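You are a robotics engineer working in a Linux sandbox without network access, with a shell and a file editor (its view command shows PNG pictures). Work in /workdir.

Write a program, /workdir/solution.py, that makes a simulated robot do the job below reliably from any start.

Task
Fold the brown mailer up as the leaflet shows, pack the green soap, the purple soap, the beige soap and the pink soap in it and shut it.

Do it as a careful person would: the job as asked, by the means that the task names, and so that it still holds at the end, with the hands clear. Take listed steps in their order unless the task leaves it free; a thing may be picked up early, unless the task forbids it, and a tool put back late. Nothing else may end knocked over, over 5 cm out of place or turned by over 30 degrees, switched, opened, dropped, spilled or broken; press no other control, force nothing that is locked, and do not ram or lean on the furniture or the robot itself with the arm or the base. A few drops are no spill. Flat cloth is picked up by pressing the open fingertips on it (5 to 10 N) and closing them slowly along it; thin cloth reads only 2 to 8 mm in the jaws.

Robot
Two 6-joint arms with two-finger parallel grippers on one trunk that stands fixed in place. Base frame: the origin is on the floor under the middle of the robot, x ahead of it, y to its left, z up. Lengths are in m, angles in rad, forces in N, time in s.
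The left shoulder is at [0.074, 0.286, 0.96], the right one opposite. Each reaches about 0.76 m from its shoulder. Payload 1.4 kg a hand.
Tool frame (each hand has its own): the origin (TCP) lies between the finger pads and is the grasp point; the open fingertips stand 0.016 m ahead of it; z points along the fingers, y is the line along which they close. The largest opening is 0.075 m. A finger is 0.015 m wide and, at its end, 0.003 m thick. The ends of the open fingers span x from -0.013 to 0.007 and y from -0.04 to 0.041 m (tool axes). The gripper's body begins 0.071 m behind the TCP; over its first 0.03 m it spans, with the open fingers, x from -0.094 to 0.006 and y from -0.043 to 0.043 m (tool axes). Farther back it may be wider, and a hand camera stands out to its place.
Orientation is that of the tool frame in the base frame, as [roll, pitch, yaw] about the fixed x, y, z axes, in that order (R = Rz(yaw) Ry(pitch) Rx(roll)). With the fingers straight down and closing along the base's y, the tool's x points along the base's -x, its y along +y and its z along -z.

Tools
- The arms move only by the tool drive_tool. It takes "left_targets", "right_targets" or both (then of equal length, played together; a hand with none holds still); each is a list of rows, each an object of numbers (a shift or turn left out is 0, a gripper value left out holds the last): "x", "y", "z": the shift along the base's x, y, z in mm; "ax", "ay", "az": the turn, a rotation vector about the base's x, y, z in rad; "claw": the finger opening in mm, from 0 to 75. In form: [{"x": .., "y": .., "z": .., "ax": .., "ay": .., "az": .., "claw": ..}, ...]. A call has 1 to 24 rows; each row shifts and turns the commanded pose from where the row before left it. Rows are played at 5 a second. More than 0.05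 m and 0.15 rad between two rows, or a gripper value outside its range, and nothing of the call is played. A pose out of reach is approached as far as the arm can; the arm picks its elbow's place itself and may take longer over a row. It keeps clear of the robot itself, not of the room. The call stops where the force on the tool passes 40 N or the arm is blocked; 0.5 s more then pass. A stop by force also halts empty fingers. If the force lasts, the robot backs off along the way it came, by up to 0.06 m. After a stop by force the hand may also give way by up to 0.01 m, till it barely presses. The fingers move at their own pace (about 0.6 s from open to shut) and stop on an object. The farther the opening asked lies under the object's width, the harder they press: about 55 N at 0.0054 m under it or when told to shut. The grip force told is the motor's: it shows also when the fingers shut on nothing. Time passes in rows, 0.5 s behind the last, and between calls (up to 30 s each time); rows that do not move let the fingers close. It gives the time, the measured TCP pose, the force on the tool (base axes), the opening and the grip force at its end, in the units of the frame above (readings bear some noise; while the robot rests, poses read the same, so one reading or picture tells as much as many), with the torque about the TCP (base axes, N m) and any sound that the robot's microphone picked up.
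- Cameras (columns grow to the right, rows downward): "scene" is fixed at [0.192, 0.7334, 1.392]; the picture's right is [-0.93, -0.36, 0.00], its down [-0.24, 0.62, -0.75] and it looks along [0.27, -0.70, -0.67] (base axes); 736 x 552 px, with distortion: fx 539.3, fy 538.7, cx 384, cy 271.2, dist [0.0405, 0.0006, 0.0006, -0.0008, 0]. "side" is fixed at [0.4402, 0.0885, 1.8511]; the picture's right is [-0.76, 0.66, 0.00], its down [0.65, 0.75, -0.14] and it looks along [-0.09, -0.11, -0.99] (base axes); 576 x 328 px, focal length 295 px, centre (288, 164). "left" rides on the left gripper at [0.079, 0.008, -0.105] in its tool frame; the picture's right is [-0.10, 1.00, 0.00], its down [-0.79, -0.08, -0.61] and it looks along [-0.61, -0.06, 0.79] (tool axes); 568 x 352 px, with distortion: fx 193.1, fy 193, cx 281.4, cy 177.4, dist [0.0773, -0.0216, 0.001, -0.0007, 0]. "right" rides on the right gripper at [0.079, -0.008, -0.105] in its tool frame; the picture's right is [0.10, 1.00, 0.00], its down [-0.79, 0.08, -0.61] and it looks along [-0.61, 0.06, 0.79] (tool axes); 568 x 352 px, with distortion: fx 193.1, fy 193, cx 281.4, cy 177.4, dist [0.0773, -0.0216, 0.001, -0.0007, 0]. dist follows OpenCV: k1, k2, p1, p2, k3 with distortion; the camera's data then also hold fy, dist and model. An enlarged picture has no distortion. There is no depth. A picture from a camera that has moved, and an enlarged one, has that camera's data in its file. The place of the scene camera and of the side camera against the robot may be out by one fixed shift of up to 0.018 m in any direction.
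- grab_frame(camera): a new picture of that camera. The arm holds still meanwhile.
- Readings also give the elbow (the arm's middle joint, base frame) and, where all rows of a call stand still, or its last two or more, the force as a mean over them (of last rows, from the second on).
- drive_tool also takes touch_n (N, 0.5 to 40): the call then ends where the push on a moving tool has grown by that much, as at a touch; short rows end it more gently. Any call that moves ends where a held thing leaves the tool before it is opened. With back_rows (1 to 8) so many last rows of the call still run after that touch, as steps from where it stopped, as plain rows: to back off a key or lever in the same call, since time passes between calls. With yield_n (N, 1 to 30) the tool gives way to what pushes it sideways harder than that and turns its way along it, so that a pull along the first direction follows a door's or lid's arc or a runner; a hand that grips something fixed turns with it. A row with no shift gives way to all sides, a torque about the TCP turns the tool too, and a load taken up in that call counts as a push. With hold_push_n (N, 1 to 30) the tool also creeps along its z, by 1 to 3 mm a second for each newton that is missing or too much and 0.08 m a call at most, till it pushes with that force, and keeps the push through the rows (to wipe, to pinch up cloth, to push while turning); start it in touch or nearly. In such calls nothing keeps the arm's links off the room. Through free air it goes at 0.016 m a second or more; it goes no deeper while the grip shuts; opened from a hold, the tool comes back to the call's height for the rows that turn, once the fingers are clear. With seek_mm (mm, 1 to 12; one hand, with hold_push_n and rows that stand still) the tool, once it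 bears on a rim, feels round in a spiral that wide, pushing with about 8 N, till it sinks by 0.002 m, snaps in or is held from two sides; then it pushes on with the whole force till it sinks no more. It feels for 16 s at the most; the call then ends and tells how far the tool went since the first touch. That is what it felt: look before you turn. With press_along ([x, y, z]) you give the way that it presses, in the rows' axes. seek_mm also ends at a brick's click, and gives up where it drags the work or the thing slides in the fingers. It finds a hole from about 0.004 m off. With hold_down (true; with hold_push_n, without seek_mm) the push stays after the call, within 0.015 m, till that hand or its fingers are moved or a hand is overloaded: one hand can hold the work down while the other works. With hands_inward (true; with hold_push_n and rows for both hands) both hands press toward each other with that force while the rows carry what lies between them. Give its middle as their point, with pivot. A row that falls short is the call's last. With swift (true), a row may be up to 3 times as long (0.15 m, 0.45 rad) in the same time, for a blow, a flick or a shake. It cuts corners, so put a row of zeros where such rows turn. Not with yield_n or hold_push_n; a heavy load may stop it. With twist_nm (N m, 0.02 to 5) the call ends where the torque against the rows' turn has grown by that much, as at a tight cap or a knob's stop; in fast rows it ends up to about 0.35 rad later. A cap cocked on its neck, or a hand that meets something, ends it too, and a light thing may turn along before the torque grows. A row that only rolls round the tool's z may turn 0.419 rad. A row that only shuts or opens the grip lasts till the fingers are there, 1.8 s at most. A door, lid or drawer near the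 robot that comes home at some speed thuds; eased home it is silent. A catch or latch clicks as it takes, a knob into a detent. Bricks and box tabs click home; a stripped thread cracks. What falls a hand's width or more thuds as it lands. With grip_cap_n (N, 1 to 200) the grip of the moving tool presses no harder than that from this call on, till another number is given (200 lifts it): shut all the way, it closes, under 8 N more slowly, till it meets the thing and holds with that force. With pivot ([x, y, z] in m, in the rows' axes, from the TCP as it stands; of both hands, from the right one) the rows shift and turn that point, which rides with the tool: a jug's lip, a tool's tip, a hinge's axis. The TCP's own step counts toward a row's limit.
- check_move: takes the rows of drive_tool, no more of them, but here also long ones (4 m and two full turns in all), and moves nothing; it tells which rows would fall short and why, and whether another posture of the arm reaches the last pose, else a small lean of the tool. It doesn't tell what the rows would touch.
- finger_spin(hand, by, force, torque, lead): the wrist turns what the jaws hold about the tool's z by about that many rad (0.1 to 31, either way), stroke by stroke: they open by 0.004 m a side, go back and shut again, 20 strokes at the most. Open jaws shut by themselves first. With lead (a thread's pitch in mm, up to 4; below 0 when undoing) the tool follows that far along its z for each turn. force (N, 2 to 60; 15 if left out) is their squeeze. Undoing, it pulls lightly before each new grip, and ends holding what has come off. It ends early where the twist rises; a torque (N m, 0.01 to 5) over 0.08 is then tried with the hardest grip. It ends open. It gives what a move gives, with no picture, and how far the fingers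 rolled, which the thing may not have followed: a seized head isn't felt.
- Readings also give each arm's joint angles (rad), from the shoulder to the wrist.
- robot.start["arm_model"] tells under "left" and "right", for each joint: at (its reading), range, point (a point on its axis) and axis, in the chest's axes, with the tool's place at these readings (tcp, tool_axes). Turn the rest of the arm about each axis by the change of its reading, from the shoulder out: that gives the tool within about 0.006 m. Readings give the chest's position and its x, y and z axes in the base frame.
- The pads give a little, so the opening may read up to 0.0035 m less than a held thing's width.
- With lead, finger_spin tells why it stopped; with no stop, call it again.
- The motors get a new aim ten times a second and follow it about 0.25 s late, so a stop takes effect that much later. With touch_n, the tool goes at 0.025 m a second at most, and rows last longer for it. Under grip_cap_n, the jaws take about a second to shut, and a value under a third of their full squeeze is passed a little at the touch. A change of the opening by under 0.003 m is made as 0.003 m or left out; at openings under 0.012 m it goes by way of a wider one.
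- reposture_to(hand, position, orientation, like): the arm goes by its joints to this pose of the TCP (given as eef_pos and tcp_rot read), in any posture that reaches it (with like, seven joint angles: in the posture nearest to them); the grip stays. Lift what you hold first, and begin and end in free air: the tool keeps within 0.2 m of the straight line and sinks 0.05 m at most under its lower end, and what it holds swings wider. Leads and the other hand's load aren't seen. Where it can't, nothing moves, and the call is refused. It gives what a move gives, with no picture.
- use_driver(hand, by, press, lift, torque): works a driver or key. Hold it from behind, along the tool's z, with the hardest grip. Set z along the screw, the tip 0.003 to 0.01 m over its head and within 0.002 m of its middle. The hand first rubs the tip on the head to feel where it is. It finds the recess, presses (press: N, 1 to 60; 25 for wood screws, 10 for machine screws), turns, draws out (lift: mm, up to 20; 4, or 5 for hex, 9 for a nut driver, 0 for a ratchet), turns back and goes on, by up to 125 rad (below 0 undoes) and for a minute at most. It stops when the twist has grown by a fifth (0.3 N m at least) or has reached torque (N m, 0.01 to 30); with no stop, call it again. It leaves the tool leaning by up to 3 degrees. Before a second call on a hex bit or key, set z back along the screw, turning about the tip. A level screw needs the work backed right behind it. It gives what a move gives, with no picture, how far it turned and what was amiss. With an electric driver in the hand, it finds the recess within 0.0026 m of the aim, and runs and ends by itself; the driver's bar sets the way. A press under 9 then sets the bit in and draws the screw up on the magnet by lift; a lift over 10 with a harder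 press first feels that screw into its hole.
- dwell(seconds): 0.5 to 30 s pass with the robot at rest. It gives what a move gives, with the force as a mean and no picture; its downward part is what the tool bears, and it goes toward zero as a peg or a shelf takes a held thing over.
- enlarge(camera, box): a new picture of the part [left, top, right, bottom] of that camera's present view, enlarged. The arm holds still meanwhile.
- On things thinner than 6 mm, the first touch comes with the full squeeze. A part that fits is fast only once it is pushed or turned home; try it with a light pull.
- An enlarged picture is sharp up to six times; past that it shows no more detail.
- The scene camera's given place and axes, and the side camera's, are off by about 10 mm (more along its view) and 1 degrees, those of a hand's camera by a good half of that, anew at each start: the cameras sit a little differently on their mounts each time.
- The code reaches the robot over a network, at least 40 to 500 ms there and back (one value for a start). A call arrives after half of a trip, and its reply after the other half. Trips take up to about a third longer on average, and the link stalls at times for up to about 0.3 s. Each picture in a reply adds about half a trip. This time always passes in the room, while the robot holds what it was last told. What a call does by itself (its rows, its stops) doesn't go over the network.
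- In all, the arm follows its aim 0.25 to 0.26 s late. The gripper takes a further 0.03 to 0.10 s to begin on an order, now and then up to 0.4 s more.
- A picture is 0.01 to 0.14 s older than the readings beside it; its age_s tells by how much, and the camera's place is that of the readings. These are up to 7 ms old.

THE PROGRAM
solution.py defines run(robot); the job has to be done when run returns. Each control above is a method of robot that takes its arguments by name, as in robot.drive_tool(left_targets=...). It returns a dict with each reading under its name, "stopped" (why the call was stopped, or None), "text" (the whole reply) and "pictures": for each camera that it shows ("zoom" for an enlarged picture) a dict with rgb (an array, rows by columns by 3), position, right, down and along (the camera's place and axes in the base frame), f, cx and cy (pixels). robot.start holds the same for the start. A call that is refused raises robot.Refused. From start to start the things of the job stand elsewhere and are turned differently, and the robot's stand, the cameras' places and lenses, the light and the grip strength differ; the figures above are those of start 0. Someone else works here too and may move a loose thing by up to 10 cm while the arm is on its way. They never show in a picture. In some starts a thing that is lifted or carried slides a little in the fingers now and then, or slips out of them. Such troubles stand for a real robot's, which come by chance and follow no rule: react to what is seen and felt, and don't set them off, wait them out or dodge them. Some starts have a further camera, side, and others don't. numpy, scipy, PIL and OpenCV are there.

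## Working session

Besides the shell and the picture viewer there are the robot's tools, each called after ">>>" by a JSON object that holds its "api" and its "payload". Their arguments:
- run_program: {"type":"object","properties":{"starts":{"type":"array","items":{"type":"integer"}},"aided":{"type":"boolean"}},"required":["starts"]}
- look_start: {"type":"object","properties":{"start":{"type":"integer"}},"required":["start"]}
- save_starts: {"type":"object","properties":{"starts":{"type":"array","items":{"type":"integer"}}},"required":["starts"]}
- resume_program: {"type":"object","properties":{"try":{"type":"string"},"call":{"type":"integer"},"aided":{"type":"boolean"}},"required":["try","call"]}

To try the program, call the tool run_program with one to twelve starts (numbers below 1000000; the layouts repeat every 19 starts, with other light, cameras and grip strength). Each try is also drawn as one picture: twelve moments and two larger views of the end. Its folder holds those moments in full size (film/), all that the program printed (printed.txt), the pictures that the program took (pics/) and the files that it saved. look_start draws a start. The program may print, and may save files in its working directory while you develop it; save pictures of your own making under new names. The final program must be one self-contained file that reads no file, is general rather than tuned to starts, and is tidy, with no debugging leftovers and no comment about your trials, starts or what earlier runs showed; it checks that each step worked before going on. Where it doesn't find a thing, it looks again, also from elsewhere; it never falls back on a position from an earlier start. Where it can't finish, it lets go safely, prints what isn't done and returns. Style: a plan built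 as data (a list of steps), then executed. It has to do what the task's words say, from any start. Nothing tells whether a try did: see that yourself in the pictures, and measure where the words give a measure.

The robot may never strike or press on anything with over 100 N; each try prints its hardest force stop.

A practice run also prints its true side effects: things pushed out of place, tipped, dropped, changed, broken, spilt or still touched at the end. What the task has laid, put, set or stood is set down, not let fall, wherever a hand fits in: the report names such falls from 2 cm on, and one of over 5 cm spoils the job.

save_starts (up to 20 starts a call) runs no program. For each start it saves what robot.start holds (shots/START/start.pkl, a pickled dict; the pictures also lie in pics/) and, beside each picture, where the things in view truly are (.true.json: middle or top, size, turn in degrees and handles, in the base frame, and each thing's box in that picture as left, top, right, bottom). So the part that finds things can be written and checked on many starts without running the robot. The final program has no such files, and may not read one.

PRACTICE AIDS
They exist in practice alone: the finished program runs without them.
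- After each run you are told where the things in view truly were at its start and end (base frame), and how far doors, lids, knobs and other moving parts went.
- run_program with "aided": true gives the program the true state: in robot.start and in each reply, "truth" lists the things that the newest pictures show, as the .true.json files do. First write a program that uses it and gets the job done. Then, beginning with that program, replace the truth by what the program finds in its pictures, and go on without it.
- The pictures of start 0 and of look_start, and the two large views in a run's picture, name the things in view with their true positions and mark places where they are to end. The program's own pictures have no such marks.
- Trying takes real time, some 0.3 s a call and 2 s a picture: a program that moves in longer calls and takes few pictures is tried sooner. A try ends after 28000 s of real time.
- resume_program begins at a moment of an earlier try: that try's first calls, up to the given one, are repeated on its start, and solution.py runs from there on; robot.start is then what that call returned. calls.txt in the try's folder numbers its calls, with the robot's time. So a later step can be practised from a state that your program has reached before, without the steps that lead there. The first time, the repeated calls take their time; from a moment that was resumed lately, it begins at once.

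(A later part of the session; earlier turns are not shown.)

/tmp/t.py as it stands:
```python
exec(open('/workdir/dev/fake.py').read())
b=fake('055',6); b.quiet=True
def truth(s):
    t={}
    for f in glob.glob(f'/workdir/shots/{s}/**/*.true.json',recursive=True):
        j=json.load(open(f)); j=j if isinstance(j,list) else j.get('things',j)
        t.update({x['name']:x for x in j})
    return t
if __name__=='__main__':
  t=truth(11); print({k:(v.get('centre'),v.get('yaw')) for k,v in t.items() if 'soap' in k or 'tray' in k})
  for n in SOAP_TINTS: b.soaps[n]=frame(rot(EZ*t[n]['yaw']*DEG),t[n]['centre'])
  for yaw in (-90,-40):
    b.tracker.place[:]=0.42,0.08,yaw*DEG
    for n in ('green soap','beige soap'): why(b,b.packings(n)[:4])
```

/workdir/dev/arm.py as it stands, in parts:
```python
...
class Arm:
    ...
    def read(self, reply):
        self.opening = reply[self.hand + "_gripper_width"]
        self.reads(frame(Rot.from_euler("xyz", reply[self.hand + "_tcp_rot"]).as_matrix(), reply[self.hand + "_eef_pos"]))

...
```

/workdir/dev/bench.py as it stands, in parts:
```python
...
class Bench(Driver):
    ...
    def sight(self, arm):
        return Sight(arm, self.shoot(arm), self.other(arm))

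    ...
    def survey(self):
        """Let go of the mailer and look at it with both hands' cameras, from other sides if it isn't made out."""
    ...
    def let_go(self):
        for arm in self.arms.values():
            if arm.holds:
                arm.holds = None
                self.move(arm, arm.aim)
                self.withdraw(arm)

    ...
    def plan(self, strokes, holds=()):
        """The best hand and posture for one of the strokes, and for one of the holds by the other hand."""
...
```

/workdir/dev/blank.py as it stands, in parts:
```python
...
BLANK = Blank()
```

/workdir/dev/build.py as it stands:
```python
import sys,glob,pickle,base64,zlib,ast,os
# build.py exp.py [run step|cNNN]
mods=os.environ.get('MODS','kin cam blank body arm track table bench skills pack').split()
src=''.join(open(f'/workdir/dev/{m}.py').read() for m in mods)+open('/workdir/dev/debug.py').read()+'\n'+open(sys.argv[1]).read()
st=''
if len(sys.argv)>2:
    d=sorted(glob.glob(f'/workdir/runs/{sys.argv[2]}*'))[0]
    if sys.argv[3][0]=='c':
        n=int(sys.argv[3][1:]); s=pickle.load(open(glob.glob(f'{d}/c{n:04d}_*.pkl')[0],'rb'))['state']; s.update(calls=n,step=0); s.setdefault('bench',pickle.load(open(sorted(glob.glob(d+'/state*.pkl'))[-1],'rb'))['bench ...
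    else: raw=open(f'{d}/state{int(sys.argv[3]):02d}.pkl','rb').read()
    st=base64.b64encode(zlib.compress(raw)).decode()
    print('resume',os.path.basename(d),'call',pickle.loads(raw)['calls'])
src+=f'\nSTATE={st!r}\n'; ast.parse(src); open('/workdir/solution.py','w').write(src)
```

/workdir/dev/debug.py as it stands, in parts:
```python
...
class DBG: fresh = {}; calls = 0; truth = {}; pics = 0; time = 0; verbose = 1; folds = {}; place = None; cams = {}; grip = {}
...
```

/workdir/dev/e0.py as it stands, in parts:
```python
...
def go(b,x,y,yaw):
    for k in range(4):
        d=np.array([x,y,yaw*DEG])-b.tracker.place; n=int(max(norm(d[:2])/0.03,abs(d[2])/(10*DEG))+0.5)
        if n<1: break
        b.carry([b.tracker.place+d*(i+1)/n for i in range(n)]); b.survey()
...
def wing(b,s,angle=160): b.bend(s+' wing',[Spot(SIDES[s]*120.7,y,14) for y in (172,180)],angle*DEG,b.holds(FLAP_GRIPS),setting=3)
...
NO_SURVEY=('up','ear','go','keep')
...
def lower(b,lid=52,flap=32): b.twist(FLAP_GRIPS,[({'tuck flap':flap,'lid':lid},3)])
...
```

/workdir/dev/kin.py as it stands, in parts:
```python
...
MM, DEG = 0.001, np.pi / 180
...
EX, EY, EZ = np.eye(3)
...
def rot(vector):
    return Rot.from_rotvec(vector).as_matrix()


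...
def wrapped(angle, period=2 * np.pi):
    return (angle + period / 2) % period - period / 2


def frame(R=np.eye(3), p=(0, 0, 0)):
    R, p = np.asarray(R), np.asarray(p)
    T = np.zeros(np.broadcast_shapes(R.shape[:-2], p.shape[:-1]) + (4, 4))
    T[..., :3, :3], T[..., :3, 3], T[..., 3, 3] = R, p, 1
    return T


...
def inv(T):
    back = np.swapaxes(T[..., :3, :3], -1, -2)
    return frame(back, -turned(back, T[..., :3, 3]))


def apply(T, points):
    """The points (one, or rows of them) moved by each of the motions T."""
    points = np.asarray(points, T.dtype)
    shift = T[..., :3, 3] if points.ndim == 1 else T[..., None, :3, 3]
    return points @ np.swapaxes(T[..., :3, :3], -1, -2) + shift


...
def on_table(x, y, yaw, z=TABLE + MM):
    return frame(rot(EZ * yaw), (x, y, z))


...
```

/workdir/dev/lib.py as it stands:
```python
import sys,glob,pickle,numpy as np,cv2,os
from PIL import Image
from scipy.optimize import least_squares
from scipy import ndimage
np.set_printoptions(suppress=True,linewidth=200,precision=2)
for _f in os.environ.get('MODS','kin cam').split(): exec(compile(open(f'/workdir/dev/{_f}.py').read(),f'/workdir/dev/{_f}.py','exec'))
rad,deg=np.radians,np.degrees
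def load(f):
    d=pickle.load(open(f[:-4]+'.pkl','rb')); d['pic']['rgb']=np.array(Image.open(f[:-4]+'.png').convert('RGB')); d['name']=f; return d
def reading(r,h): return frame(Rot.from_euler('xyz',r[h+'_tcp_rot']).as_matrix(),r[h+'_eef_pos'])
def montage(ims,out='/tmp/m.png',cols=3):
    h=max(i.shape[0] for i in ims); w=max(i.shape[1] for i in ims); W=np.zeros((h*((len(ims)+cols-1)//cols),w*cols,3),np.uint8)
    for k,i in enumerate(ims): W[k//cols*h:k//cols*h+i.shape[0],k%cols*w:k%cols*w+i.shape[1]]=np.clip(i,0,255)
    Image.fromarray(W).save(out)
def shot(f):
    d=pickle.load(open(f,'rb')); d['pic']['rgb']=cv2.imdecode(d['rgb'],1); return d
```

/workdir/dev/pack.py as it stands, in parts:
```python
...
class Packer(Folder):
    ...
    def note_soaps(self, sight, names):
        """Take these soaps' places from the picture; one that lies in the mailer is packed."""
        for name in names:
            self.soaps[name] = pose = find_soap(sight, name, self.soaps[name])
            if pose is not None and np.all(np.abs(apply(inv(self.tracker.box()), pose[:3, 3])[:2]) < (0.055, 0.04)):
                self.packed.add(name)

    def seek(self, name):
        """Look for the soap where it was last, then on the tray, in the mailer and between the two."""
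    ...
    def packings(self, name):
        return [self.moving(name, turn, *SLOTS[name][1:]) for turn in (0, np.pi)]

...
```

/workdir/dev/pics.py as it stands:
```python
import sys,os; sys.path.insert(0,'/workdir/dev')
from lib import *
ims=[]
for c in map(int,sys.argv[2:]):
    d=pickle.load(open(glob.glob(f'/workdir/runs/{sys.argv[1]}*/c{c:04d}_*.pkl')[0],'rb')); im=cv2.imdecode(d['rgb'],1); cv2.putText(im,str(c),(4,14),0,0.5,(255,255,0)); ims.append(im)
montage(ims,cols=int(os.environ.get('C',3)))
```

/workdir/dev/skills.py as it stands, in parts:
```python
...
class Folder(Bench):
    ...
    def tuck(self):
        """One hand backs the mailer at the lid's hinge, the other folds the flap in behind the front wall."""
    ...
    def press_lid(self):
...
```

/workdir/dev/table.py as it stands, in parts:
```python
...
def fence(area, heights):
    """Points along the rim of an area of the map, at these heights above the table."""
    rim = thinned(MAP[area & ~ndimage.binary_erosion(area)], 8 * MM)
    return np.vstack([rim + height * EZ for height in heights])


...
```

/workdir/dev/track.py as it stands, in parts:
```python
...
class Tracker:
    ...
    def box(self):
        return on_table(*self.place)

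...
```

```bash
cd /workdir; cat >> dev/e0.py <<'E'
def things(b):
    t=DBG.truth; so=[t[n] for n in SOAP_TINTS]
    mid=np.mean([s['centre'] for s in so],0); yaw=np.angle(np.mean([np.exp(1j*s['yaw']*DEG) for s in so]))
    b.tray=(np.abs((MAP-mid)@rot(EZ*yaw))[...,:2]<(0.085,0.08)).all(-1); b.fixed=fence(b.tray,[0.008])
    b.seek('green soap'); b.note_soaps(b.sight(b.arms['right']),list(SOAP_TINTS))
def pack(b,n):
    n+=' soap'
    for k in range(4):
        if n in b.packed: break
        try: b.pack(n)
        except Trouble as e: print('   TROUBLE',e)
    t=DBG.truth.get(n); m=DBG.truth['brown mailer']; M=on_table(*m['centre'][:2],m['yaw']*DEG)
    print('   packed',n in b.packed,'true',apply(inv(M),t['centre'])/MM,wrapped(t['yaw']-m['yaw'],180),'seen',apply(inv(b.tracker.box()),b.soaps[n][:3,3])/MM)
NO_SURVEY+=('things','pack')
E
cat > /tmp/t3.py <<'E'
__name__='x'; exec(open('/tmp/t.py').read())
f0=b.tracker.folds.copy()
for place in ((0.42,0.08,-40),(0.38,0.08,-40),(0.38,0.12,-30),(0.42,0.08,-60),(0.40,0.06,-20)):
    b.tracker.place[:]=np.array(place)*[1,1,DEG]; b.tracker.folds[:]=f0; o=f'{place}'
    for name,fn in (('wr',lambda:wing(b,'right',145)),('wl',lambda:wing(b,'left',145)),('lower',lambda:lower(b,70,0)),('tuck',lambda:b.tuck()),('press',lambda:b.press_lid())):
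        try: fn(); o+=f' {name} ok'
        except Trouble as e: o+=f' {name} [{e}]'
        b.let_go()
    print(o)
E
python3 /tmp/t3.py
```

```text
(0.42, 0.08, -40) wr ok wl [no free way for the right hand] lower ok tuck ok press ok
(0.38, 0.08, -40) wr ok wl [no free way for the right hand] lower ok tuck ok press ok
(0.38, 0.12, -30) wr [no free way for the left hand] wl [no hand gets there] lower [no free way for the left hand] tuck [no free way for the left hand] press [no free way for the left hand]
(0.42, 0.08, -60) wr [no free way for the left hand] wl [no hand gets there] lower [no free way for the left hand] tuck [no free way for the left hand] press [no free way for the left hand]
(0.4, 0.06, -20) wr [no hand gets there] wl [no free way for the right hand] lower ok tuck ok press ok
```

```bash
cd /workdir; cat > /tmp/t3.py <<'E'
__name__='x'; exec(open('/tmp/t.py').read())
t=truth(11)
for n in SOAP_TINTS: b.soaps[n]=frame(rot(EZ*t[n]['yaw']*DEG),t[n]['centre'])
for name,fn in (('go',lambda:go(b,0.44,0.05,-85)),('p',lambda:[b.plan(b.packings(n)) for n in SOAP_TINTS]),('wr',lambda:wing(b,'right',145)),('wl',lambda:wing(b,'left',145)),('go',lambda:go(b,0.42,0.08,-40)),('lower',lambda:lower(b,70,0)),('tuck',lambda:b.tuck()),('press',lambda:b.press_lid())):
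    try: fn(); b.survey(); print(name,'ok',b.tracker.place*[1,1,1/DEG]*[1e3,1e3,1])
    except Trouble as e: print(name,e)
E
python3 /tmp/t3.py; (cat dev/e0.py; echo "STEPS=[0]*6+[(go,0.44,0.05,-85),(things,),(pack,'green'),(pack,'purple'),(pack,'beige'),(pack,'pink')]") > /tmp/e.py; python3 dev/build.py /tmp/e.py 055 6
```

```text
go ok [440.  50. -85.]
p ok [440.  50. -85.]
wr ok [440.  50. -85.]
wl ok [440.  50. -85.]
go ok [420.  80. -40.]
lower ok [420.  80. -40.]
tuck ok [420.  80. -40.]
press ok [420.  80. -40.]
resume 055_start11 call 552
```

>>> {"api": "resume_program", "payload": {"try": "055_start11", "call": 552, "aided": true}}

```text
start 11: the program ran to its end; ended at 1083 s after 123 calls; force stops 0; side effects: none; picture: runs/062_start11/film.png
truly, at the start (base frame, m): brown mailer middle [0.373, 0.154, 0.741], turned -109.0 degrees; green soap middle [0.428, -0.239, 0.754], turned 149.0 degrees; brown mailer inside top [0.377, 0.152, 0.742], turned -109.0 degrees; purple soap middle [0.358, -0.204, 0.754], turned 152.0 degrees; beige soap middle [0.396, -0.303, 0.754], turned 155.0 degrees; pink soap middle [0.326, -0.269, 0.754], turned 158.0 degrees; green soap tray middle [0.377, -0.254, 0.745], turned 154.0 degrees; brown mailer right front ear middle [0.261, 0.077, 0.741], turned to -0.0 degrees (shut 90.0, open 0.0); brown mailer right wall top middle [0.327, 0.019, 0.741], turned to 0.0 degrees (shut 90.0, open 0.0); brown mailer right inner wall middle [0.318, -0.008, 0.741], turned to 0.0 degrees (shut 90.0, open 0.0); brown mailer right outer wall middle [0.337, 0.046, 0.741], turned to -0.0 degrees (shut 90.0, open 0.0); brown mailer right back ear middle [0.415, 0.024, 0.741], turned to 0.0 degrees (shut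 90.0, open 0.0); brown mailer front wall middle [0.295, 0.18, 0.741], turned to 0.0 degrees (shut 90.0, open 0.0); brown mailer back wall middle [0.451, 0.127, 0.741], turned to -0.0 degrees (shut 90.0, open 0.0); brown mailer right lid wing middle [0.498, 0.009, 0.741], turned to 0.0 degrees (shut 90.0, open 0.0); brown mailer left front ear middle [0.332, 0.283, 0.741], turned to -0.0 degrees (shut 90.0, open 0.0)
truly, at the end (base frame, m): brown mailer middle [0.433, 0.046, 0.741], turned -85.0 degrees; green soap middle [0.457, 0.082, 0.752], turned 99.0 degrees; brown mailer inside top [0.437, 0.047, 0.742], turned -85.0 degrees; purple soap middle [0.464, 0.017, 0.752], turned 95.0 degrees; beige soap middle [0.411, 0.074, 0.752], turned 97.0 degrees; pink soap middle [0.423, 0.013, 0.752], turned 96.0 degrees; brown mailer front wall middle [0.377, 0.041, 0.767], turned to 89.6 degrees (shut 90.0, open 0.0); brown mailer tuck flap middle [0.492, 0.052, 0.926], turned to 0.0 degrees (shut 90.0, open 0.0); brown mailer lid middle [0.491, 0.051, 0.849], turned to -0.5 degrees (shut 90.0, open 0.0); brown mailer left wall top middle [0.426, 0.131, 0.794], turned to 83.9 degrees (shut 90.0, open 0.0); brown mailer right wall top middle [0.44, -0.038, 0.794], turned to 83.0 degrees (shut 90.0, open 0.0); brown mailer left lid wing middle [0.482, 0.147, 0.85], turned to 0.3 degrees (shut 90.0, open 0.0); brown mailer left inner wall middle [0.426, 0.128, 0.769], turned to 96.3 degrees (shut 90.0, open 0.0); brown mailer left outer wall middle [0.425, 0.133, 0.768], turned to 89.5 degrees (shut 90.0, open 0.0); brown mailer right inner wall middle [0.44, -0.034, 0.769], turned to 96.2 degrees (shut 90.0, open 0.0); brown mailer right lid wing middle [0.499, -0.045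, 0.85], turned to 0.3 degrees (shut 90.0, open 0.0)
truly, parts that move: brown mailer right front ear turns from 90 (shut) to 0 (open) degrees: -0 at the start, -0 to 89.5 on the way, 89.5 at the end; brown mailer right wall top turns from 90 (shut) to 0 (open) degrees: 0 at the start, 0 to 83 on the way, 83 at the end; brown mailer right inner wall turns from 90 (shut) to 0 (open) degrees: 0 at the start, 0 to 96.2 on the way, 96.2 at the end; brown mailer right outer wall turns from 90 (shut) to 0 (open) degrees: -0 at the start, -0 to 89.5 on the way, 89.5 at the end; brown mailer right back ear turns from 90 (shut) to 0 (open) degrees: 0 at the start, 0 to 89.5 on the way, 89.5 at the end; brown mailer front wall turns from 90 (shut) to 0 (open) degrees: 0 at the start, 0 to 89.6 on the way, 89.6 at the end; brown mailer back wall turns from 90 (shut) to 0 (open) degrees: -0 at the start, -0 to 89.4 on the way, 89.4 at the end; brown mailer right lid wing turns from 90 (shut) to 0 (open) degrees: 0 at the start, 0 to 0.3 on the way, 0.3 at the end
== 6 c552 t0 real0 cpu1 go 0.44 0.05 -85
  c552 arrive l s3.0 z[  1   0 -10] x[-10   0  -1]
  c556 look l 0.75 d2.7 fw=90(89) bw=90(89) tf=-3 rbe=90(90) rfe=90(90) row=90(90) rwtT=84(83) riw=96(96) lbe=90 lfe=90(90) low=90 lwtT=84(84) liw=96(96) M(401, 56, 741, -91, 0) est[405.4  58.6 -91.4]
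  c569 survey 0.92 d1.7 tf=-3(0) M(435, 47, 741, -85, 0) est[441.   49.1 -84.9]
== 7 c569 t877 real30 cpu3 things
  c572 look r 0.87 d3.8
== 8 c573 t885 real37 cpu4 pack green
  c582 probe at soap miss[ 1.6 -1.2 -0.6] tip[293.2 -36.6  14.3] z[-5.1  3.7 -7.8] w66.1 g0 F[ 0.9 -0.1  2.3]
  c587 look r 0.83 d3.4
   slid (array([-0.4, -0.7, -2.1]), array([-0.4,  0.2,  0.7]))
  c593 probe put miss[-2.8 -0.1  0. ] tip[-32.1  12.4  14. ] z[ 0.   6.2 -7.8] w51.2 g17 F[-1.2  2.6 -7.3] M(435, 48, 741, -85, 0) est[441.1  49.  -84.9]
  c598 look l 0.95 d3.7 M(434, 49, 741, -86, 0) est[439.1  50.5 -85.7]
   packed True true [-27.4  24.   11. ] 7.0 seen [-27.4  23.9  12.4]
== 9 c598 t936 real85 cpu7 pack purple
  c608 probe at soap miss[-0.6 -0.1 -1.8] tip[ 254.5 -103.9   12. ] z[-5.4  3.2 -7.8] w66.1 g0 F[ 0.6  0.4 -0.2]
  c613 look r 0.92 d1.3
   slid (array([ 0.4, -1. ,  0.8]), array([-1.1,  1.2, -0.5]))
  c619 probe put miss[-2.   1.3  0.4] tip[29.7 13.5 11.2] z[-0.1  6.2 -7.8] w51.5 g16 F[-1.1  3.1 -7.3]
  c625 look l 0.94 d4.6 M(433, 47, 741, -85, 0) est[438.1  46.9 -85.1]
   packed True true [31.4 26.4 11. ] 0.0 seen [31.1 25.7 11. ]
== 10 c625 t987 real132 cpu9 pack beige
  c634 probe at soap miss[-0.8  0.2 -0.3] tip[344.4 -70.9  10.2] z[-3.2  1.7 -9.3] w66.4 g0 F[-0.8 -0.6 -3.8]
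  c639 look r 0.93 d3.1
   slid (array([-0.3, -5.2,  1.3]), array([ 7.2, -0. ,  0.2]))
  c645 probe put miss[-4.7  2.  -0.5] tip[-34.3 -23.5   7.6] z[-0.1  3.4 -9.4] w51.5 g16 F[ 0.4  0.1 -3.7]
  c650 look l 0.96 d3.0
   packed True true [-28.8 -19.6  11. ] 2.0 seen [-29.4 -20.9  13.1]
== 11 c650 t1038 real181 cpu12 pack pink
  c659 probe at soap miss[ 0.  -0.1 -1.8] tip[ 305.8 -137.3    7. ] z[-3.2  1.5 -9.4] w65.5 g0 F[1.1 0.  4. ]
  c664 look r 0.96 d3.0
   slid (array([ 0.6, -3.4,  4.3]), array([4.4, 0. , 0. ]))
  c671 probe put miss[2.9 0.2 1.6] tip[ 31.  -18.1   6.6] z[ 0.   3.7 -9.3] w51.5 g16 F[ 0.1  1.5 -4.8]
  c675 look r 0.93 d2.8 M(433, 46, 741, -85, 0) est[437.9  47.7 -84.8]
   packed True true [ 32.  -12.8  11. ] 1.0 seen [ 32.7 -14.5  13.9]
== end c675 t1082 real227
```

```bash
cd /workdir; cat >> dev/e0.py <<'E'
def wings(b,s):
    for k in range(3):
        if b.tracker.folds[BLANK.index[s+' wing']]>78*DEG: break
        wing(b,s,145); b.survey()
NO_SURVEY+=('wings',)
E
(cat dev/e0.py; echo "STEPS=[0]*12+[(wings,'right'),(wings,'left'),(go,0.42,0.08,-40),(lower,70,0),(Folder.tuck,),(Folder.press_lid,)]") > /tmp/e.py; python3 dev/build.py /tmp/e.py 062 12
```

```text
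resume 062_start11 call 675
```

>>> {"api": "resume_program", "payload": {"try": "062_start11", "call": 675, "aided": true}}

```text
start 11: the program ran to its end; ended at 1392 s after 204 calls; force stops 0; side effects: none; picture: runs/063_start11/film.png
truly, at the start (base frame, m): brown mailer middle [0.373, 0.154, 0.741], turned -109.0 degrees; green soap middle [0.428, -0.239, 0.754], turned 149.0 degrees; brown mailer inside top [0.377, 0.152, 0.742], turned -109.0 degrees; purple soap middle [0.358, -0.204, 0.754], turned 152.0 degrees; beige soap middle [0.396, -0.303, 0.754], turned 155.0 degrees; pink soap middle [0.326, -0.269, 0.754], turned 158.0 degrees; green soap tray middle [0.377, -0.254, 0.745], turned 154.0 degrees; brown mailer right front ear middle [0.261, 0.077, 0.741], turned to -0.0 degrees (shut 90.0, open 0.0); brown mailer right wall top middle [0.327, 0.019, 0.741], turned to 0.0 degrees (shut 90.0, open 0.0); brown mailer right inner wall middle [0.318, -0.008, 0.741], turned to 0.0 degrees (shut 90.0, open 0.0); brown mailer right outer wall middle [0.337, 0.046, 0.741], turned to -0.0 degrees (shut 90.0, open 0.0); brown mailer right back ear middle [0.415, 0.024, 0.741], turned to 0.0 degrees (shut 90.0, open 0.0); brown mailer front wall middle [0.295, 0.18, 0.741], turned to 0.0 degrees (shut 90.0, open 0.0); brown mailer back wall middle [0.451, 0.127, 0.741], turned to -0.0 degrees (shut 90.0, open 0.0); brown mailer right lid wing middle [0.498, 0.009, 0.741], turned to 0.0 degrees (shut 90.0, open 0.0); brown mailer left front ear middle [0.332, 0.283, 0.741], turned to -0.0 degrees (shut 90.0, open 0.0)
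truly, at the end (base frame, m): brown mailer middle [0.421, 0.085, 0.741], turned -34.0 degrees; green soap middle [0.413, 0.129, 0.752], turned 148.0 degrees; brown mailer inside top [0.423, 0.088, 0.742], turned -34.0 degrees; purple soap middle [0.468, 0.092, 0.752], turned 146.0 degrees; beige soap middle [0.39, 0.088, 0.752], turned 147.0 degrees; pink soap middle [0.444, 0.058, 0.752], turned 147.0 degrees; brown mailer tuck flap middle [0.39, 0.038, 0.866], turned to 3.8 degrees (shut 90.0, open 0.0); brown mailer left lid wing middle [0.356, 0.125, 0.809], turned to 91.1 degrees (shut 90.0, open 0.0); brown mailer left wall top middle [0.351, 0.132, 0.794], turned to 83.7 degrees (shut 90.0, open 0.0); brown mailer left outer wall middle [0.349, 0.133, 0.768], turned to 89.5 degrees (shut 90.0, open 0.0); brown mailer left inner wall middle [0.354, 0.13, 0.769], turned to 95.8 degrees (shut 90.0, open 0.0); brown mailer right lid wing middle [0.484, 0.04, 0.809], turned to 90.0 degrees (shut 90.0, open 0.0); brown mailer lid middle [0.426, 0.093, 0.824], turned to 55.0 degrees (shut 90.0, open 0.0); brown mailer front wall middle [0.39, 0.038, 0.767], turned to 90.4 degrees (shut 90.0, open 0.0); brown mailer right wall top middle [0.491, 0.038, 0.794], turned to 83.0 degrees (shut 90.0, open 0.0); brown mailer back wall middle [0.452, 0.131, 0.768], turned to 91.3 degrees (shut 90.0, open 0.0)
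truly, parts that move: brown mailer right front ear turns from 90 (shut) to 0 (open) degrees: -0 at the start, -0 to 89.5 on the way, 89.5 at the end; brown mailer right wall top turns from 90 (shut) to 0 (open) degrees: 0 at the start, 0 to 83 on the way, 83 at the end; brown mailer right inner wall turns from 90 (shut) to 0 (open) degrees: 0 at the start, 0 to 96.2 on the way, 96.1 at the end; brown mailer right outer wall turns from 90 (shut) to 0 (open) degrees: -0 at the start, -0 to 89.5 on the way, 89.5 at the end; brown mailer right back ear turns from 90 (shut) to 0 (open) degrees: 0 at the start, 0 to 89.5 on the way, 89.5 at the end; brown mailer front wall turns from 90 (shut) to 0 (open) degrees: 0 at the start, 0 to 91.5 on the way, 90.4 at the end; brown mailer back wall turns from 90 (shut) to 0 (open) degrees: -0 at the start, -0 to 91.5 on the way, 91.3 at the end; brown mailer right lid wing turns from 90 (shut) to 0 (open) degrees: 0 at the start, 0 to 165.7 on the way, 90 at the end
51.9] z[ 2.2  5.5 -8.1] w0.0 g41 F[-0.5  0.5 -1.6] bw=90(91) lid=35(88) tf=17(8) M(421, 87, 741, -39, 0) est[422.3  88.3 -39.4]
  c826 probe [86. 42.] miss[7.7 5.5 9.8] holder[ 5.4  5.5 -0. ] tip[ 24.1 -69.   50. ] z[ 2.3  5.7 -7.8] w0.0 g42 F[ -0.3   7.  -12.2] tf=17(17) M(426, 94, 741, -37, 0) est[422.3  88.3 -39.4]
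  c830 probe [84. 60.] miss[12.1  6.7 15.3] holder[ 8.5  9.3 -0. ] tip[ 26.6 -52.4  52.6] z[ 2.4  5.9 -7.7] w0.0 g42 F[ -2.2   8.6 -13.7] fw=90(92) M(431, 98, 741, -34, 0) est[422.3  88.3 -39.4]
  c834 probe [81. 72.] miss[14.3 13.4 16.7] holder[ 7.9  7.1 -0. ] tip[ 24.7 -40.1  56.8] z[ 2.3  6.  -7.6] w0.0 g42 F[-0.6 -0.6 -4.1] tf=17(6) M(430, 97, 741, -34, 0) est[422.3  88.3 -39.4]
  c838 probe [75. 84.] miss[5.2 5.8 6.2] holder[ 6.7  5.1 -0. ] tip[ 24.5 -49.4  55.9] z[ 2.3  5.7 -7.9] w0.0 g41 F[-0.4 -6.   4. ] M(428, 94, 741, -34, 0) est[422.3  88.3 -39.4]
  c842 probe [66. 93.] miss[0.2 1.5 1.1] holder[ 6.   4.8 -0. ] tip[ 22.6 -52.3  67.1] z[ 2.2  5.5 -8.1] w0.0 g41 F[-0.1 -5.9  4.9] lid=35(82)
  c846 probe [ 58. 100.] miss[0.4 3.1 2.7] holder[ 5.6  4.5 -0. ] tip[ 21.4 -45.   82.1] z[ 2.2  5.5 -8.1] w0.0 g41 F[-0.1 -5.1  4.2] lid=35(75) M(428, 93, 741, -34, 0) est[422.3  88.3 -39.4]
  c850 probe [ 56. 112.] miss[0.  2.5 1.1] holder[ 5.1  4.3 -0. ] tip[ 21.7 -38.5  81.3] z[ 2.3  5.5 -8.1] w0.0 g41 F[-0.1 -0.8 -2.1] M(427, 93, 741, -34, 0) est[422.3  88.3 -39.4]
  c854 probe [ 64. 114.] miss[0.2 1.4 1.3] holder[ 4.6  3.7 -0. ] tip[ 22.  -43.2  66. ] z[ 2.2  5.5 -8.1] w0.0 g41 F[ 0.5  1.2 -5. ] lid=35(83) M(427, 92, 741, -34, 0) est[422.3  88.3 -39.4]
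  c858 probe [ 72. 110.] miss[4.4 5.6 5.4] holder[ 4.1  3.5 -0. ] tip[ 23.4 -40.   56.6] z[ 2.3  5.7 -7.9] w0.0 g41 F[ 0.3 -1.3 -3. ] lid=35(88) M(424, 89, 741, -35, 0) est[422.3  88.3 -39.4]
  c861 probe off tip[ 18.4 -57.4  78.9] z[ 2.4  5.6 -8. ] w0.0 g41 F[-0.4 -5.4  5.2] lid=35(77) M(424, 88, 741, -35, 0) est[422.3  88.3 -39.4]
  c868 survey 0.97 d15.7 lid=57(55) tf=5(6) lwg=90(91) M(421, 86, 741, -34, 0) est[425.1  87.7 -33.7]
== 17 c868 t1373 real452 cpu13 press_lid
  c868 arrive l s4.1 z[ 7 -3 -7] x[-4 -9  0]
  c870 look l 0.81 d0.8
  c873 probe down tip[  1.9 -32.7  55.6] z[ 6.9 -2.7 -6.8] w0.0 g43 F[ 4.3 -2.4 -6.9] lid=57(88) M(422, 85, 741, -34, 0) est[425.   87.6 -33.6]
  c875 probe pressed tip[  2.9 -32.5  55.8] z[ 7.  -2.6 -6.7] w0.0 g42 F[  1.3  -2.3 -10.3] tf=5(4)
  c879 survey 0.96 d0.8 lid=57(55) tf=4(4) M(421, 85, 741, -34, 0) est[425.3  86.7 -33.8]
== end c879 t1391 real472
```

```bash
cd /workdir; sed -n '/== 12/,/c826/p' runs/063_start11/printed.txt | cut -c1-200; ls runs/063_start11/c08*; C=3 python3 dev/pics.py 063 818 822 826 830 834 842
```

```text
== 12 c675 t0 real0 cpu1 wings right
  c675 arrive l s2.9 z[ 6  0 -8] x[-8  0 -6]
  c678 look l 0.97 d2.4 fw=90(90) bw=90(89) tf=-3(0) rbe=90 rfe=90 row=90 rwtT=84(83) riw=96 lbe=90 lfe=90 low=90(90) lwtT=84(84) liw=96(96) M(433, 46, 741, -85, 0) est[439.6  49.  -84.8]
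  c684 arrive r s3.5 z[-9  4 -3] x[  3  -1 -10]
  c686 look r 0.89 d4.6 tf=-3(-3)
  c690 probe set miss[-0.2 -1.1  0.4] tip[110.6  68.5 125.9] z[-8.8  3.7 -3.1] w0.0 g44 F[-2.3  1.9 -2.1]
  c694 probe 29 miss[-2.7 -1.3 -2.6] holder[-0.2 -0.   0. ] tip[105.9  40.6 122.4] z[-8.8  3.6 -3.2] w0.0 g44 F[-1.9  0.8  0.3] rwg=0(34) M(432, 47, 741, -85, 0) est[436.1  47.1 -85.1]
  c698 probe 58 miss[-1.7  1.3  0. ] holder[-0.3  0.1  0. ] tip[ 94.   28.9 125.3] z[-8.8  3.6 -3.1] w0.0 g44 F[-3.1  2.1 -1. ] rwg=0(65)
  c702 probe 87 miss[1.4 2.1 1.1] holder[-0.2  0.1  0. ] tip[ 79.1  25.8 126.1] z[-8.8  3.6 -3.1] w0.0 g44 F[ 1.3 -0.5 -0.1] rwg=0(92)
  c706 probe 116 miss[1.8 5.4 7.2] holder[-0.   0.2  0. ] tip[ 60.7  28.4 132.3] z[-8.9  3.6 -2.9] w0.0 g44 F[-1.   1.5 -2.8] rwg=0(127) M(433, 47, 741, -85, 0) est[436.1  47.1 -85.1]
  c710 probe 145 miss[5.7 3.5 7. ] holder[ 1.4  0.4 -0. ] tip[ 50.9  41.4 132.3] z[-8.8  3.8 -2.9] w0.0 g44 F[ 1.6 -1.4 -0.6] rwg=0(155)
  c722 survey 0.94 d2.5 lid=-2(-1) tf=-0(-2) rwg=90(90)
== 13 c722 t1156 real122 cpu3 wings left
  c722 arrive r s2.6 z[-7  0 -7] x[-7  0  7]
  c724 look r 0.96 d2.6
  c729 arrive l s3.9 z[ 9  0 -5] x[5 0 9]
  c731 look l 0.98 d1.1
  c738 probe set miss[ 0.4 -0.5  2. ] tip[-107.6   68.3  116.6] z[ 8.6  0.  -5. ] w0.0 g42 F[0.5 1.9 0.4]
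  c742 probe 29 miss[ 0.2  0.6 -2.2] holder[-1.5 -0.2  0. ] tip[-106.5   45.8  113.1] z[ 8.6  0.  -5.1] w0.0 g42 F[ 1.1 -4.6  1.9] lwg=0(28)
  c745 probe 58 miss[ 0.4 -1.1 -0.3] holder[-1.9 -0.3  0. ] tip[-96.3  33.8 114.8] z[ 8.7 -0.  -5. ] w0.0 g42 F[ 2.1  1.7 -0.6] lwg=0(61)
  c749 probe 87 miss[-1.8 -4.5  0.4] holder[-1.9 -0.   0. ] tip[-79.2  24.3 115.9] z[ 8.7 -0.1 -5. ] w0.0 g42 F[ 0.9  2.9 -0.3] lwg=0(97)
  c753 probe 116 miss[ 0.8 -2.6  1. ] holder[-1.9 -0.1  0. ] tip[-66.   28.2 116.4] z[ 8.7  0.  -5. ] w0.0 g41 F[-2.3 -1.1  0.6] lwg=0(122)
  c757 probe 145 miss[ 3.1 -0.2  0.9] holder[-1.6 -0.1  0. ] tip[-55.1  39.6 115.9] z[ 8.7  0.1 -5. ] w0.0 g42 F[ 0.2 -1.9 -0.1] lwg=0(151)
  c767 survey 0.95 d0.7 lwg=92(91)
== 14 c767 t1214 real227 cpu5 go 0.42 0.08 -40
  c767 arrive l s2.9 z[  1   0 -10] x[-10   0  -1]
  c771 look l 0.89 d0.8
  c785 survey 0.88 d1.8 lid=-0(-1) M(416, 78, 741, -40, 0) est[421.3  78.7 -40. ]
== 15 c785 t1253 real268 cpu7 lower 70 0
  c785 arrive l s2.9 z[ 4  0 -9] x[-9  0 -4]
  c789 look l 0.92 d1.7
  c795 probe twisted tip[ 40.8 -69.6  88.9] z[ 3.6  8.7 -3.4] w1.7 g57 F[-2.3 -0.  -1. ] lid=-0(72) tf=0(-6) M(419, 80, 741, -41, 0) est[422.   80.5 -40.3]
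  c803 survey 0.87 d7.9 lid=35(38) tf=17(-1) M(420, 87, 741, -40, 0) est[424.7  87.5 -39.7]
== 16 c803 t1293 real313 cpu8 tuck
  c803 arrive l s4.2 z[ 5 -2 -8] x[ 3 -9  4]
  c805 look l 0.82 d0.9
  c809 probe held tip[-21.2  65.1  40.4] z[ 5.4 -2.2 -8.1] w0.0 g44 F[ 3.3 -0.7 -3.3]
  c809 arrive r s4.1 z[ 2  5 -8] x[-9  4  0]
  c811 look r 0.86 d1.5
  c818 probe [55.  25.3] miss[ 0.9 -0.3 -0.9] holder[-1.  -0.1 -0. ] tip[ 22.3 -69.5 122.6] z[ 2.2  5.4 -8.1] w0.0 g41 F[-0.3 -3.5  4.8] lid=35(61)
  c822 probe [84.  32.3] miss[1.3 1.2 1.4] holder[-0.5  0.1 -0. ] tip[ 21.5 -84.8  51.9] z[ 2.2  5.5 -8.1] w0.0 g41 F[-0.5  0.5 -1.6] bw=90(91) lid=35(88) tf=17(8) M(421, 87, 741, -39, 0) est[422.3  8
  c826 probe [86. 42.] miss[7.7 5.5 9.8] holder[ 5.4  5.5 -0. ] tip[ 24.1 -69.   50. ] z[ 2.3  5.7 -7.8] w0.0 g42 F[ -0.3   7.  -12.2] tf=17(17) M(426, 94, 741, -37, 0) est[422.3  88.3 -39.4]
runs/063_start11/c0802_left.pkl
runs/063_start11/c0803_right.pkl
runs/063_start11/c0805_left.pkl
runs/063_start11/c0809_left.pkl
runs/063_start11/c0811_right.pkl
runs/063_start11/c0818_right.pkl
runs/063_start11/c0822_right.pkl
runs/063_start11/c0826_right.pkl
runs/063_start11/c0830_right.pkl
runs/063_start11/c0834_right.pkl
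runs/063_start11/c0838_right.pkl
runs/063_start11/c0842_right.pkl
runs/063_start11/c0846_right.pkl
runs/063_start11/c0850_right.pkl
runs/063_start11/c0854_right.pkl
runs/063_start11/c0858_right.pkl
runs/063_start11/c0861_right.pkl
runs/063_start11/c0867_left.pkl
runs/063_start11/c0868_right.pkl
runs/063_start11/c0870_left.pkl
runs/063_start11/c0873_left.pkl
runs/063_start11/c0875_left.pkl
runs/063_start11/c0878_left.pkl
runs/063_start11/c0879_right.pkl
```

View /tmp/m.png

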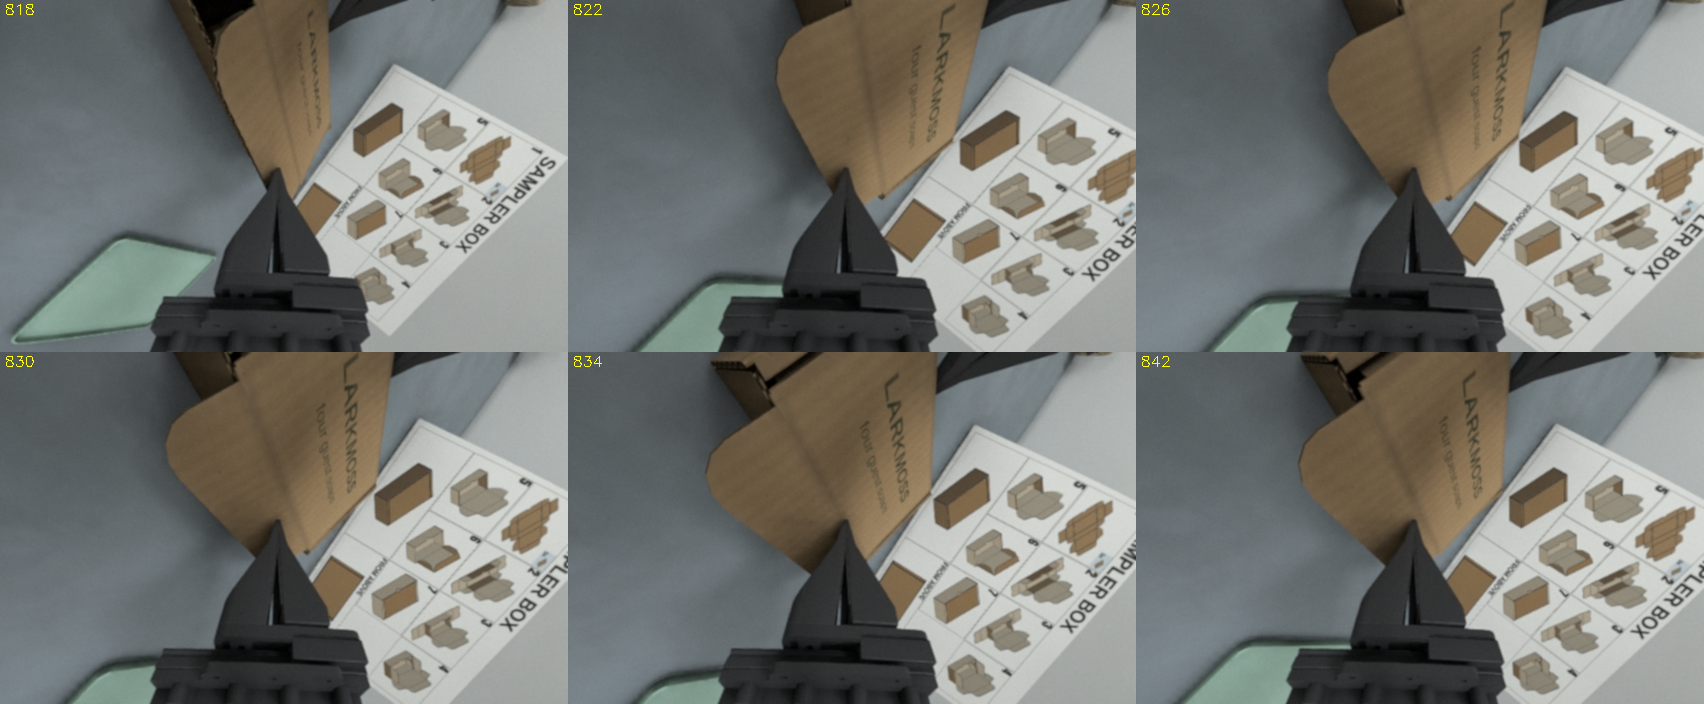

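View /workdir/runs/063_start11/film.png

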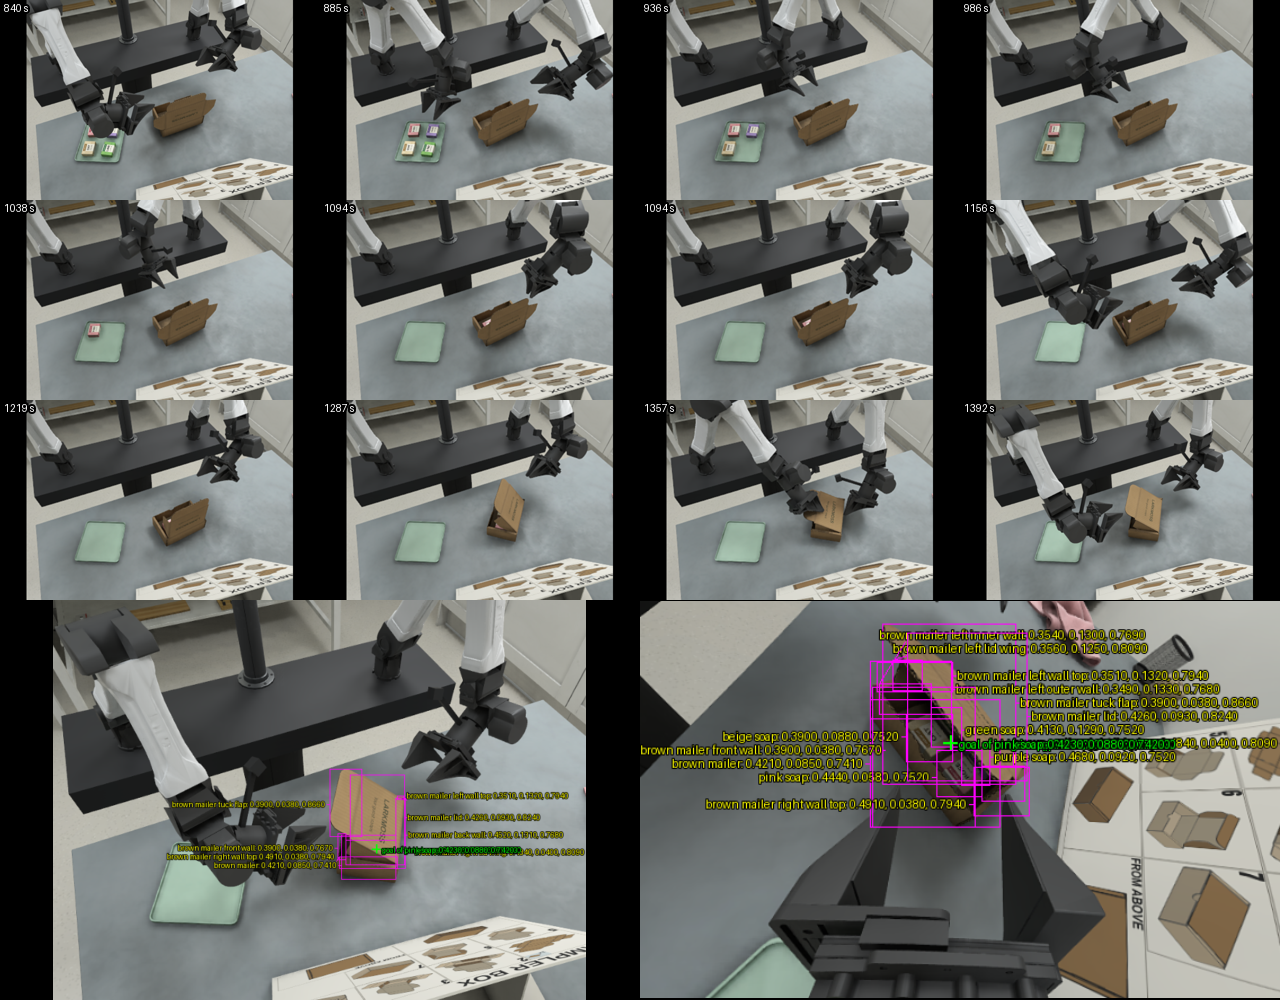

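```bash
cd /workdir; cat > /tmp/q.py <<'E'
import sys,os; sys.path.insert(0,'/workdir/dev')
from lib import *
run=sys.argv[1]
for f in sorted(glob.glob(f'runs/{run}*/c0*.pkl')):
    c=int(os.path.basename(f)[1:5])
    if not int(sys.argv[2])<=c<=int(sys.argv[3]): continue
    d=pickle.load(open(f,'rb')); t={x['name'][13:]:x for x in d['truth'] or []}
    g=lambda n: t[n].get('now') if n in t else None
    a=d['state']['arms'][d['hand']]
    print(c,d['hand'][0],[g(n) for n in ('lid','tuck flap','front wall','back wall')],'tau',(a['order']-a['q'])*np.array([80,80,80,10,10,10]),'F',a['force'])
E
python3 /tmp/q.py 063 789 879; grep -n "STIFFNESS = 2.1" -r dev/*.py | head -2; ls runs | tail -12
```

```text
789 l [-0.7, -0.9, None, 90.2] tau [-0.26  1.84 -2.04  0.3   0.13  0.18] F [0. 0. 0.]
795 l [72.5, -5.6, 89.4, None] tau [-0.06  2.46 -1.37  0.35 -0.13 -0.36] F [ 0.  0. -3.]
802 l [38.5, -0.6, 89.4, None] tau [ 0.59 -2.4   1.44 -0.18 -0.16 -0.21] F [0. 0. 0.]
803 r [38.5, -0.6, 89.4, None] tau [ 0.65  1.14  1.17 -0.27  0.17  0.15] F [0. 0. 0.]
805 l [38.5, -0.6, None, 90.3] tau [-0.41  1.06 -1.15 -0.24  0.13  0.16] F [0. 0. 0.]
809 l [38.5, -0.6, 89.4, 90.3] tau [-0.59  1.31  1.61 -0.27  0.13 -0.15] F [0. 0. 0.]
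811 r [38.5, -0.6, 89.4, 90.3] tau [ 0.55  1.52 -2.12 -0.15 -0.17  0.11] F [0. 0. 0.]
818 r [60.9, 0.8, 89.4, 90.9] tau [-0.12 -2.35  1.26 -0.03  0.07 -0.07] F [ 0.08  0.1  -1.07]
822 r [87.9, 8.3, 89.7, 91.3] tau [-0.26  1.36 -1.51  0.21  0.15 -0.04] F [ 0.78  0.95 -1.54]
826 r [88.0, 17.3, 90.6, 90.9] tau [ 0.84  3.86  0.53  0.47 -0.04 -0.06] F [ 1.65  2.01 -1.85]
830 r [88.5, 17.4, 91.5, 90.5] tau [ 1.55  4.83  0.29  0.46  0.35 -0.22] F [ 2.54  3.09 -1.4 ]
834 r [87.8, 6.0, 90.8, 91.5] tau [ 0.64  1.53  2.83  0.79 -0.05 -0.07] F [ 3.07  3.73 -0.92]
838 r [87.8, 6.0, 90.7, 91.5] tau [ 0.08 -1.12  1.76  0.63 -0.02 -0.18] F [ 3.41  4.15 -1.02]
842 r [82.3, 6.0, 90.7, 91.5] tau [-0.14 -1.56  0.98  0.47 -0.05 -0.23] F [ 3.66  4.45 -1.41]
846 r [74.8, 6.0, 90.6, 91.4] tau [-0.24 -1.45  1.3   0.4  -0.01 -0.17] F [ 3.82  4.64 -1.86]
850 r [74.8, 6.0, 90.6, 91.4] tau [-0.12  1.11  1.49  0.43 -0.   -0.17] F [ 4.21  5.13 -2.12]
854 r [83.0, 6.0, 90.6, 91.4] tau [-0.19  2.18  0.96  0.45 -0.16 -0.13] F [ 4.44  5.4  -1.64]
858 r [87.8, 5.7, 90.6, 91.5] tau [ 0.09  1.22  2.03  0.66 -0.19 -0.22] F [ 4.17  5.08 -1.1 ]
861 r [76.7, 5.7, 90.6, 91.5] tau [ 0.49 -2.2   1.38  0.38 -0.06  0.07] F [0. 0. 0.]
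867 l [54.9, 5.7, 90.6, 91.4] tau [ 0.7  -2.46  1.1  -0.24 -0.22 -0.18] F [0. 0. 0.]
868 r [54.9, 5.7, 90.6, 91.4] tau [-0.32  1.34 -0.89  0.23  0.2  -0.18] F [0. 0. 0.]
870 l [54.9, 5.7, 90.6, 91.4] tau [-0.56 -2.45 -1.74 -0.21  0.14  0.18] F [0. 0. 0.]
873 l [87.9, 5.1, 90.5, 91.5] tau [-0.8   3.48  2.68  0.15  0.37  0.01] F [ 0.  0. -4.]
875 l [87.9, 3.8, 90.4, 91.5] tau [-0.78  5.55  3.65  1.14  0.54  0.2 ] F [  0.   0. -10.]
878 l [55.0, 3.8, 90.4, 91.3] tau [ 0.58  0.79  1.04  0.17 -0.19 -0.14] F [0. 0. 0.]
879 r [55.0, 3.8, 90.4, 91.3] tau [-0.25  1.07 -0.53  0.24  0.2  -0.18] F [0. 0. 0.]
dev/skills.py:5:CREASE_STIFFNESS = 2.1      # N m a rad, for each m of crease
058_start11
059_start11
060_start11
061_start0
061_start1
061_start12
061_start13
061_start15
061_start6
061_start7
062_start11
063_start11
```

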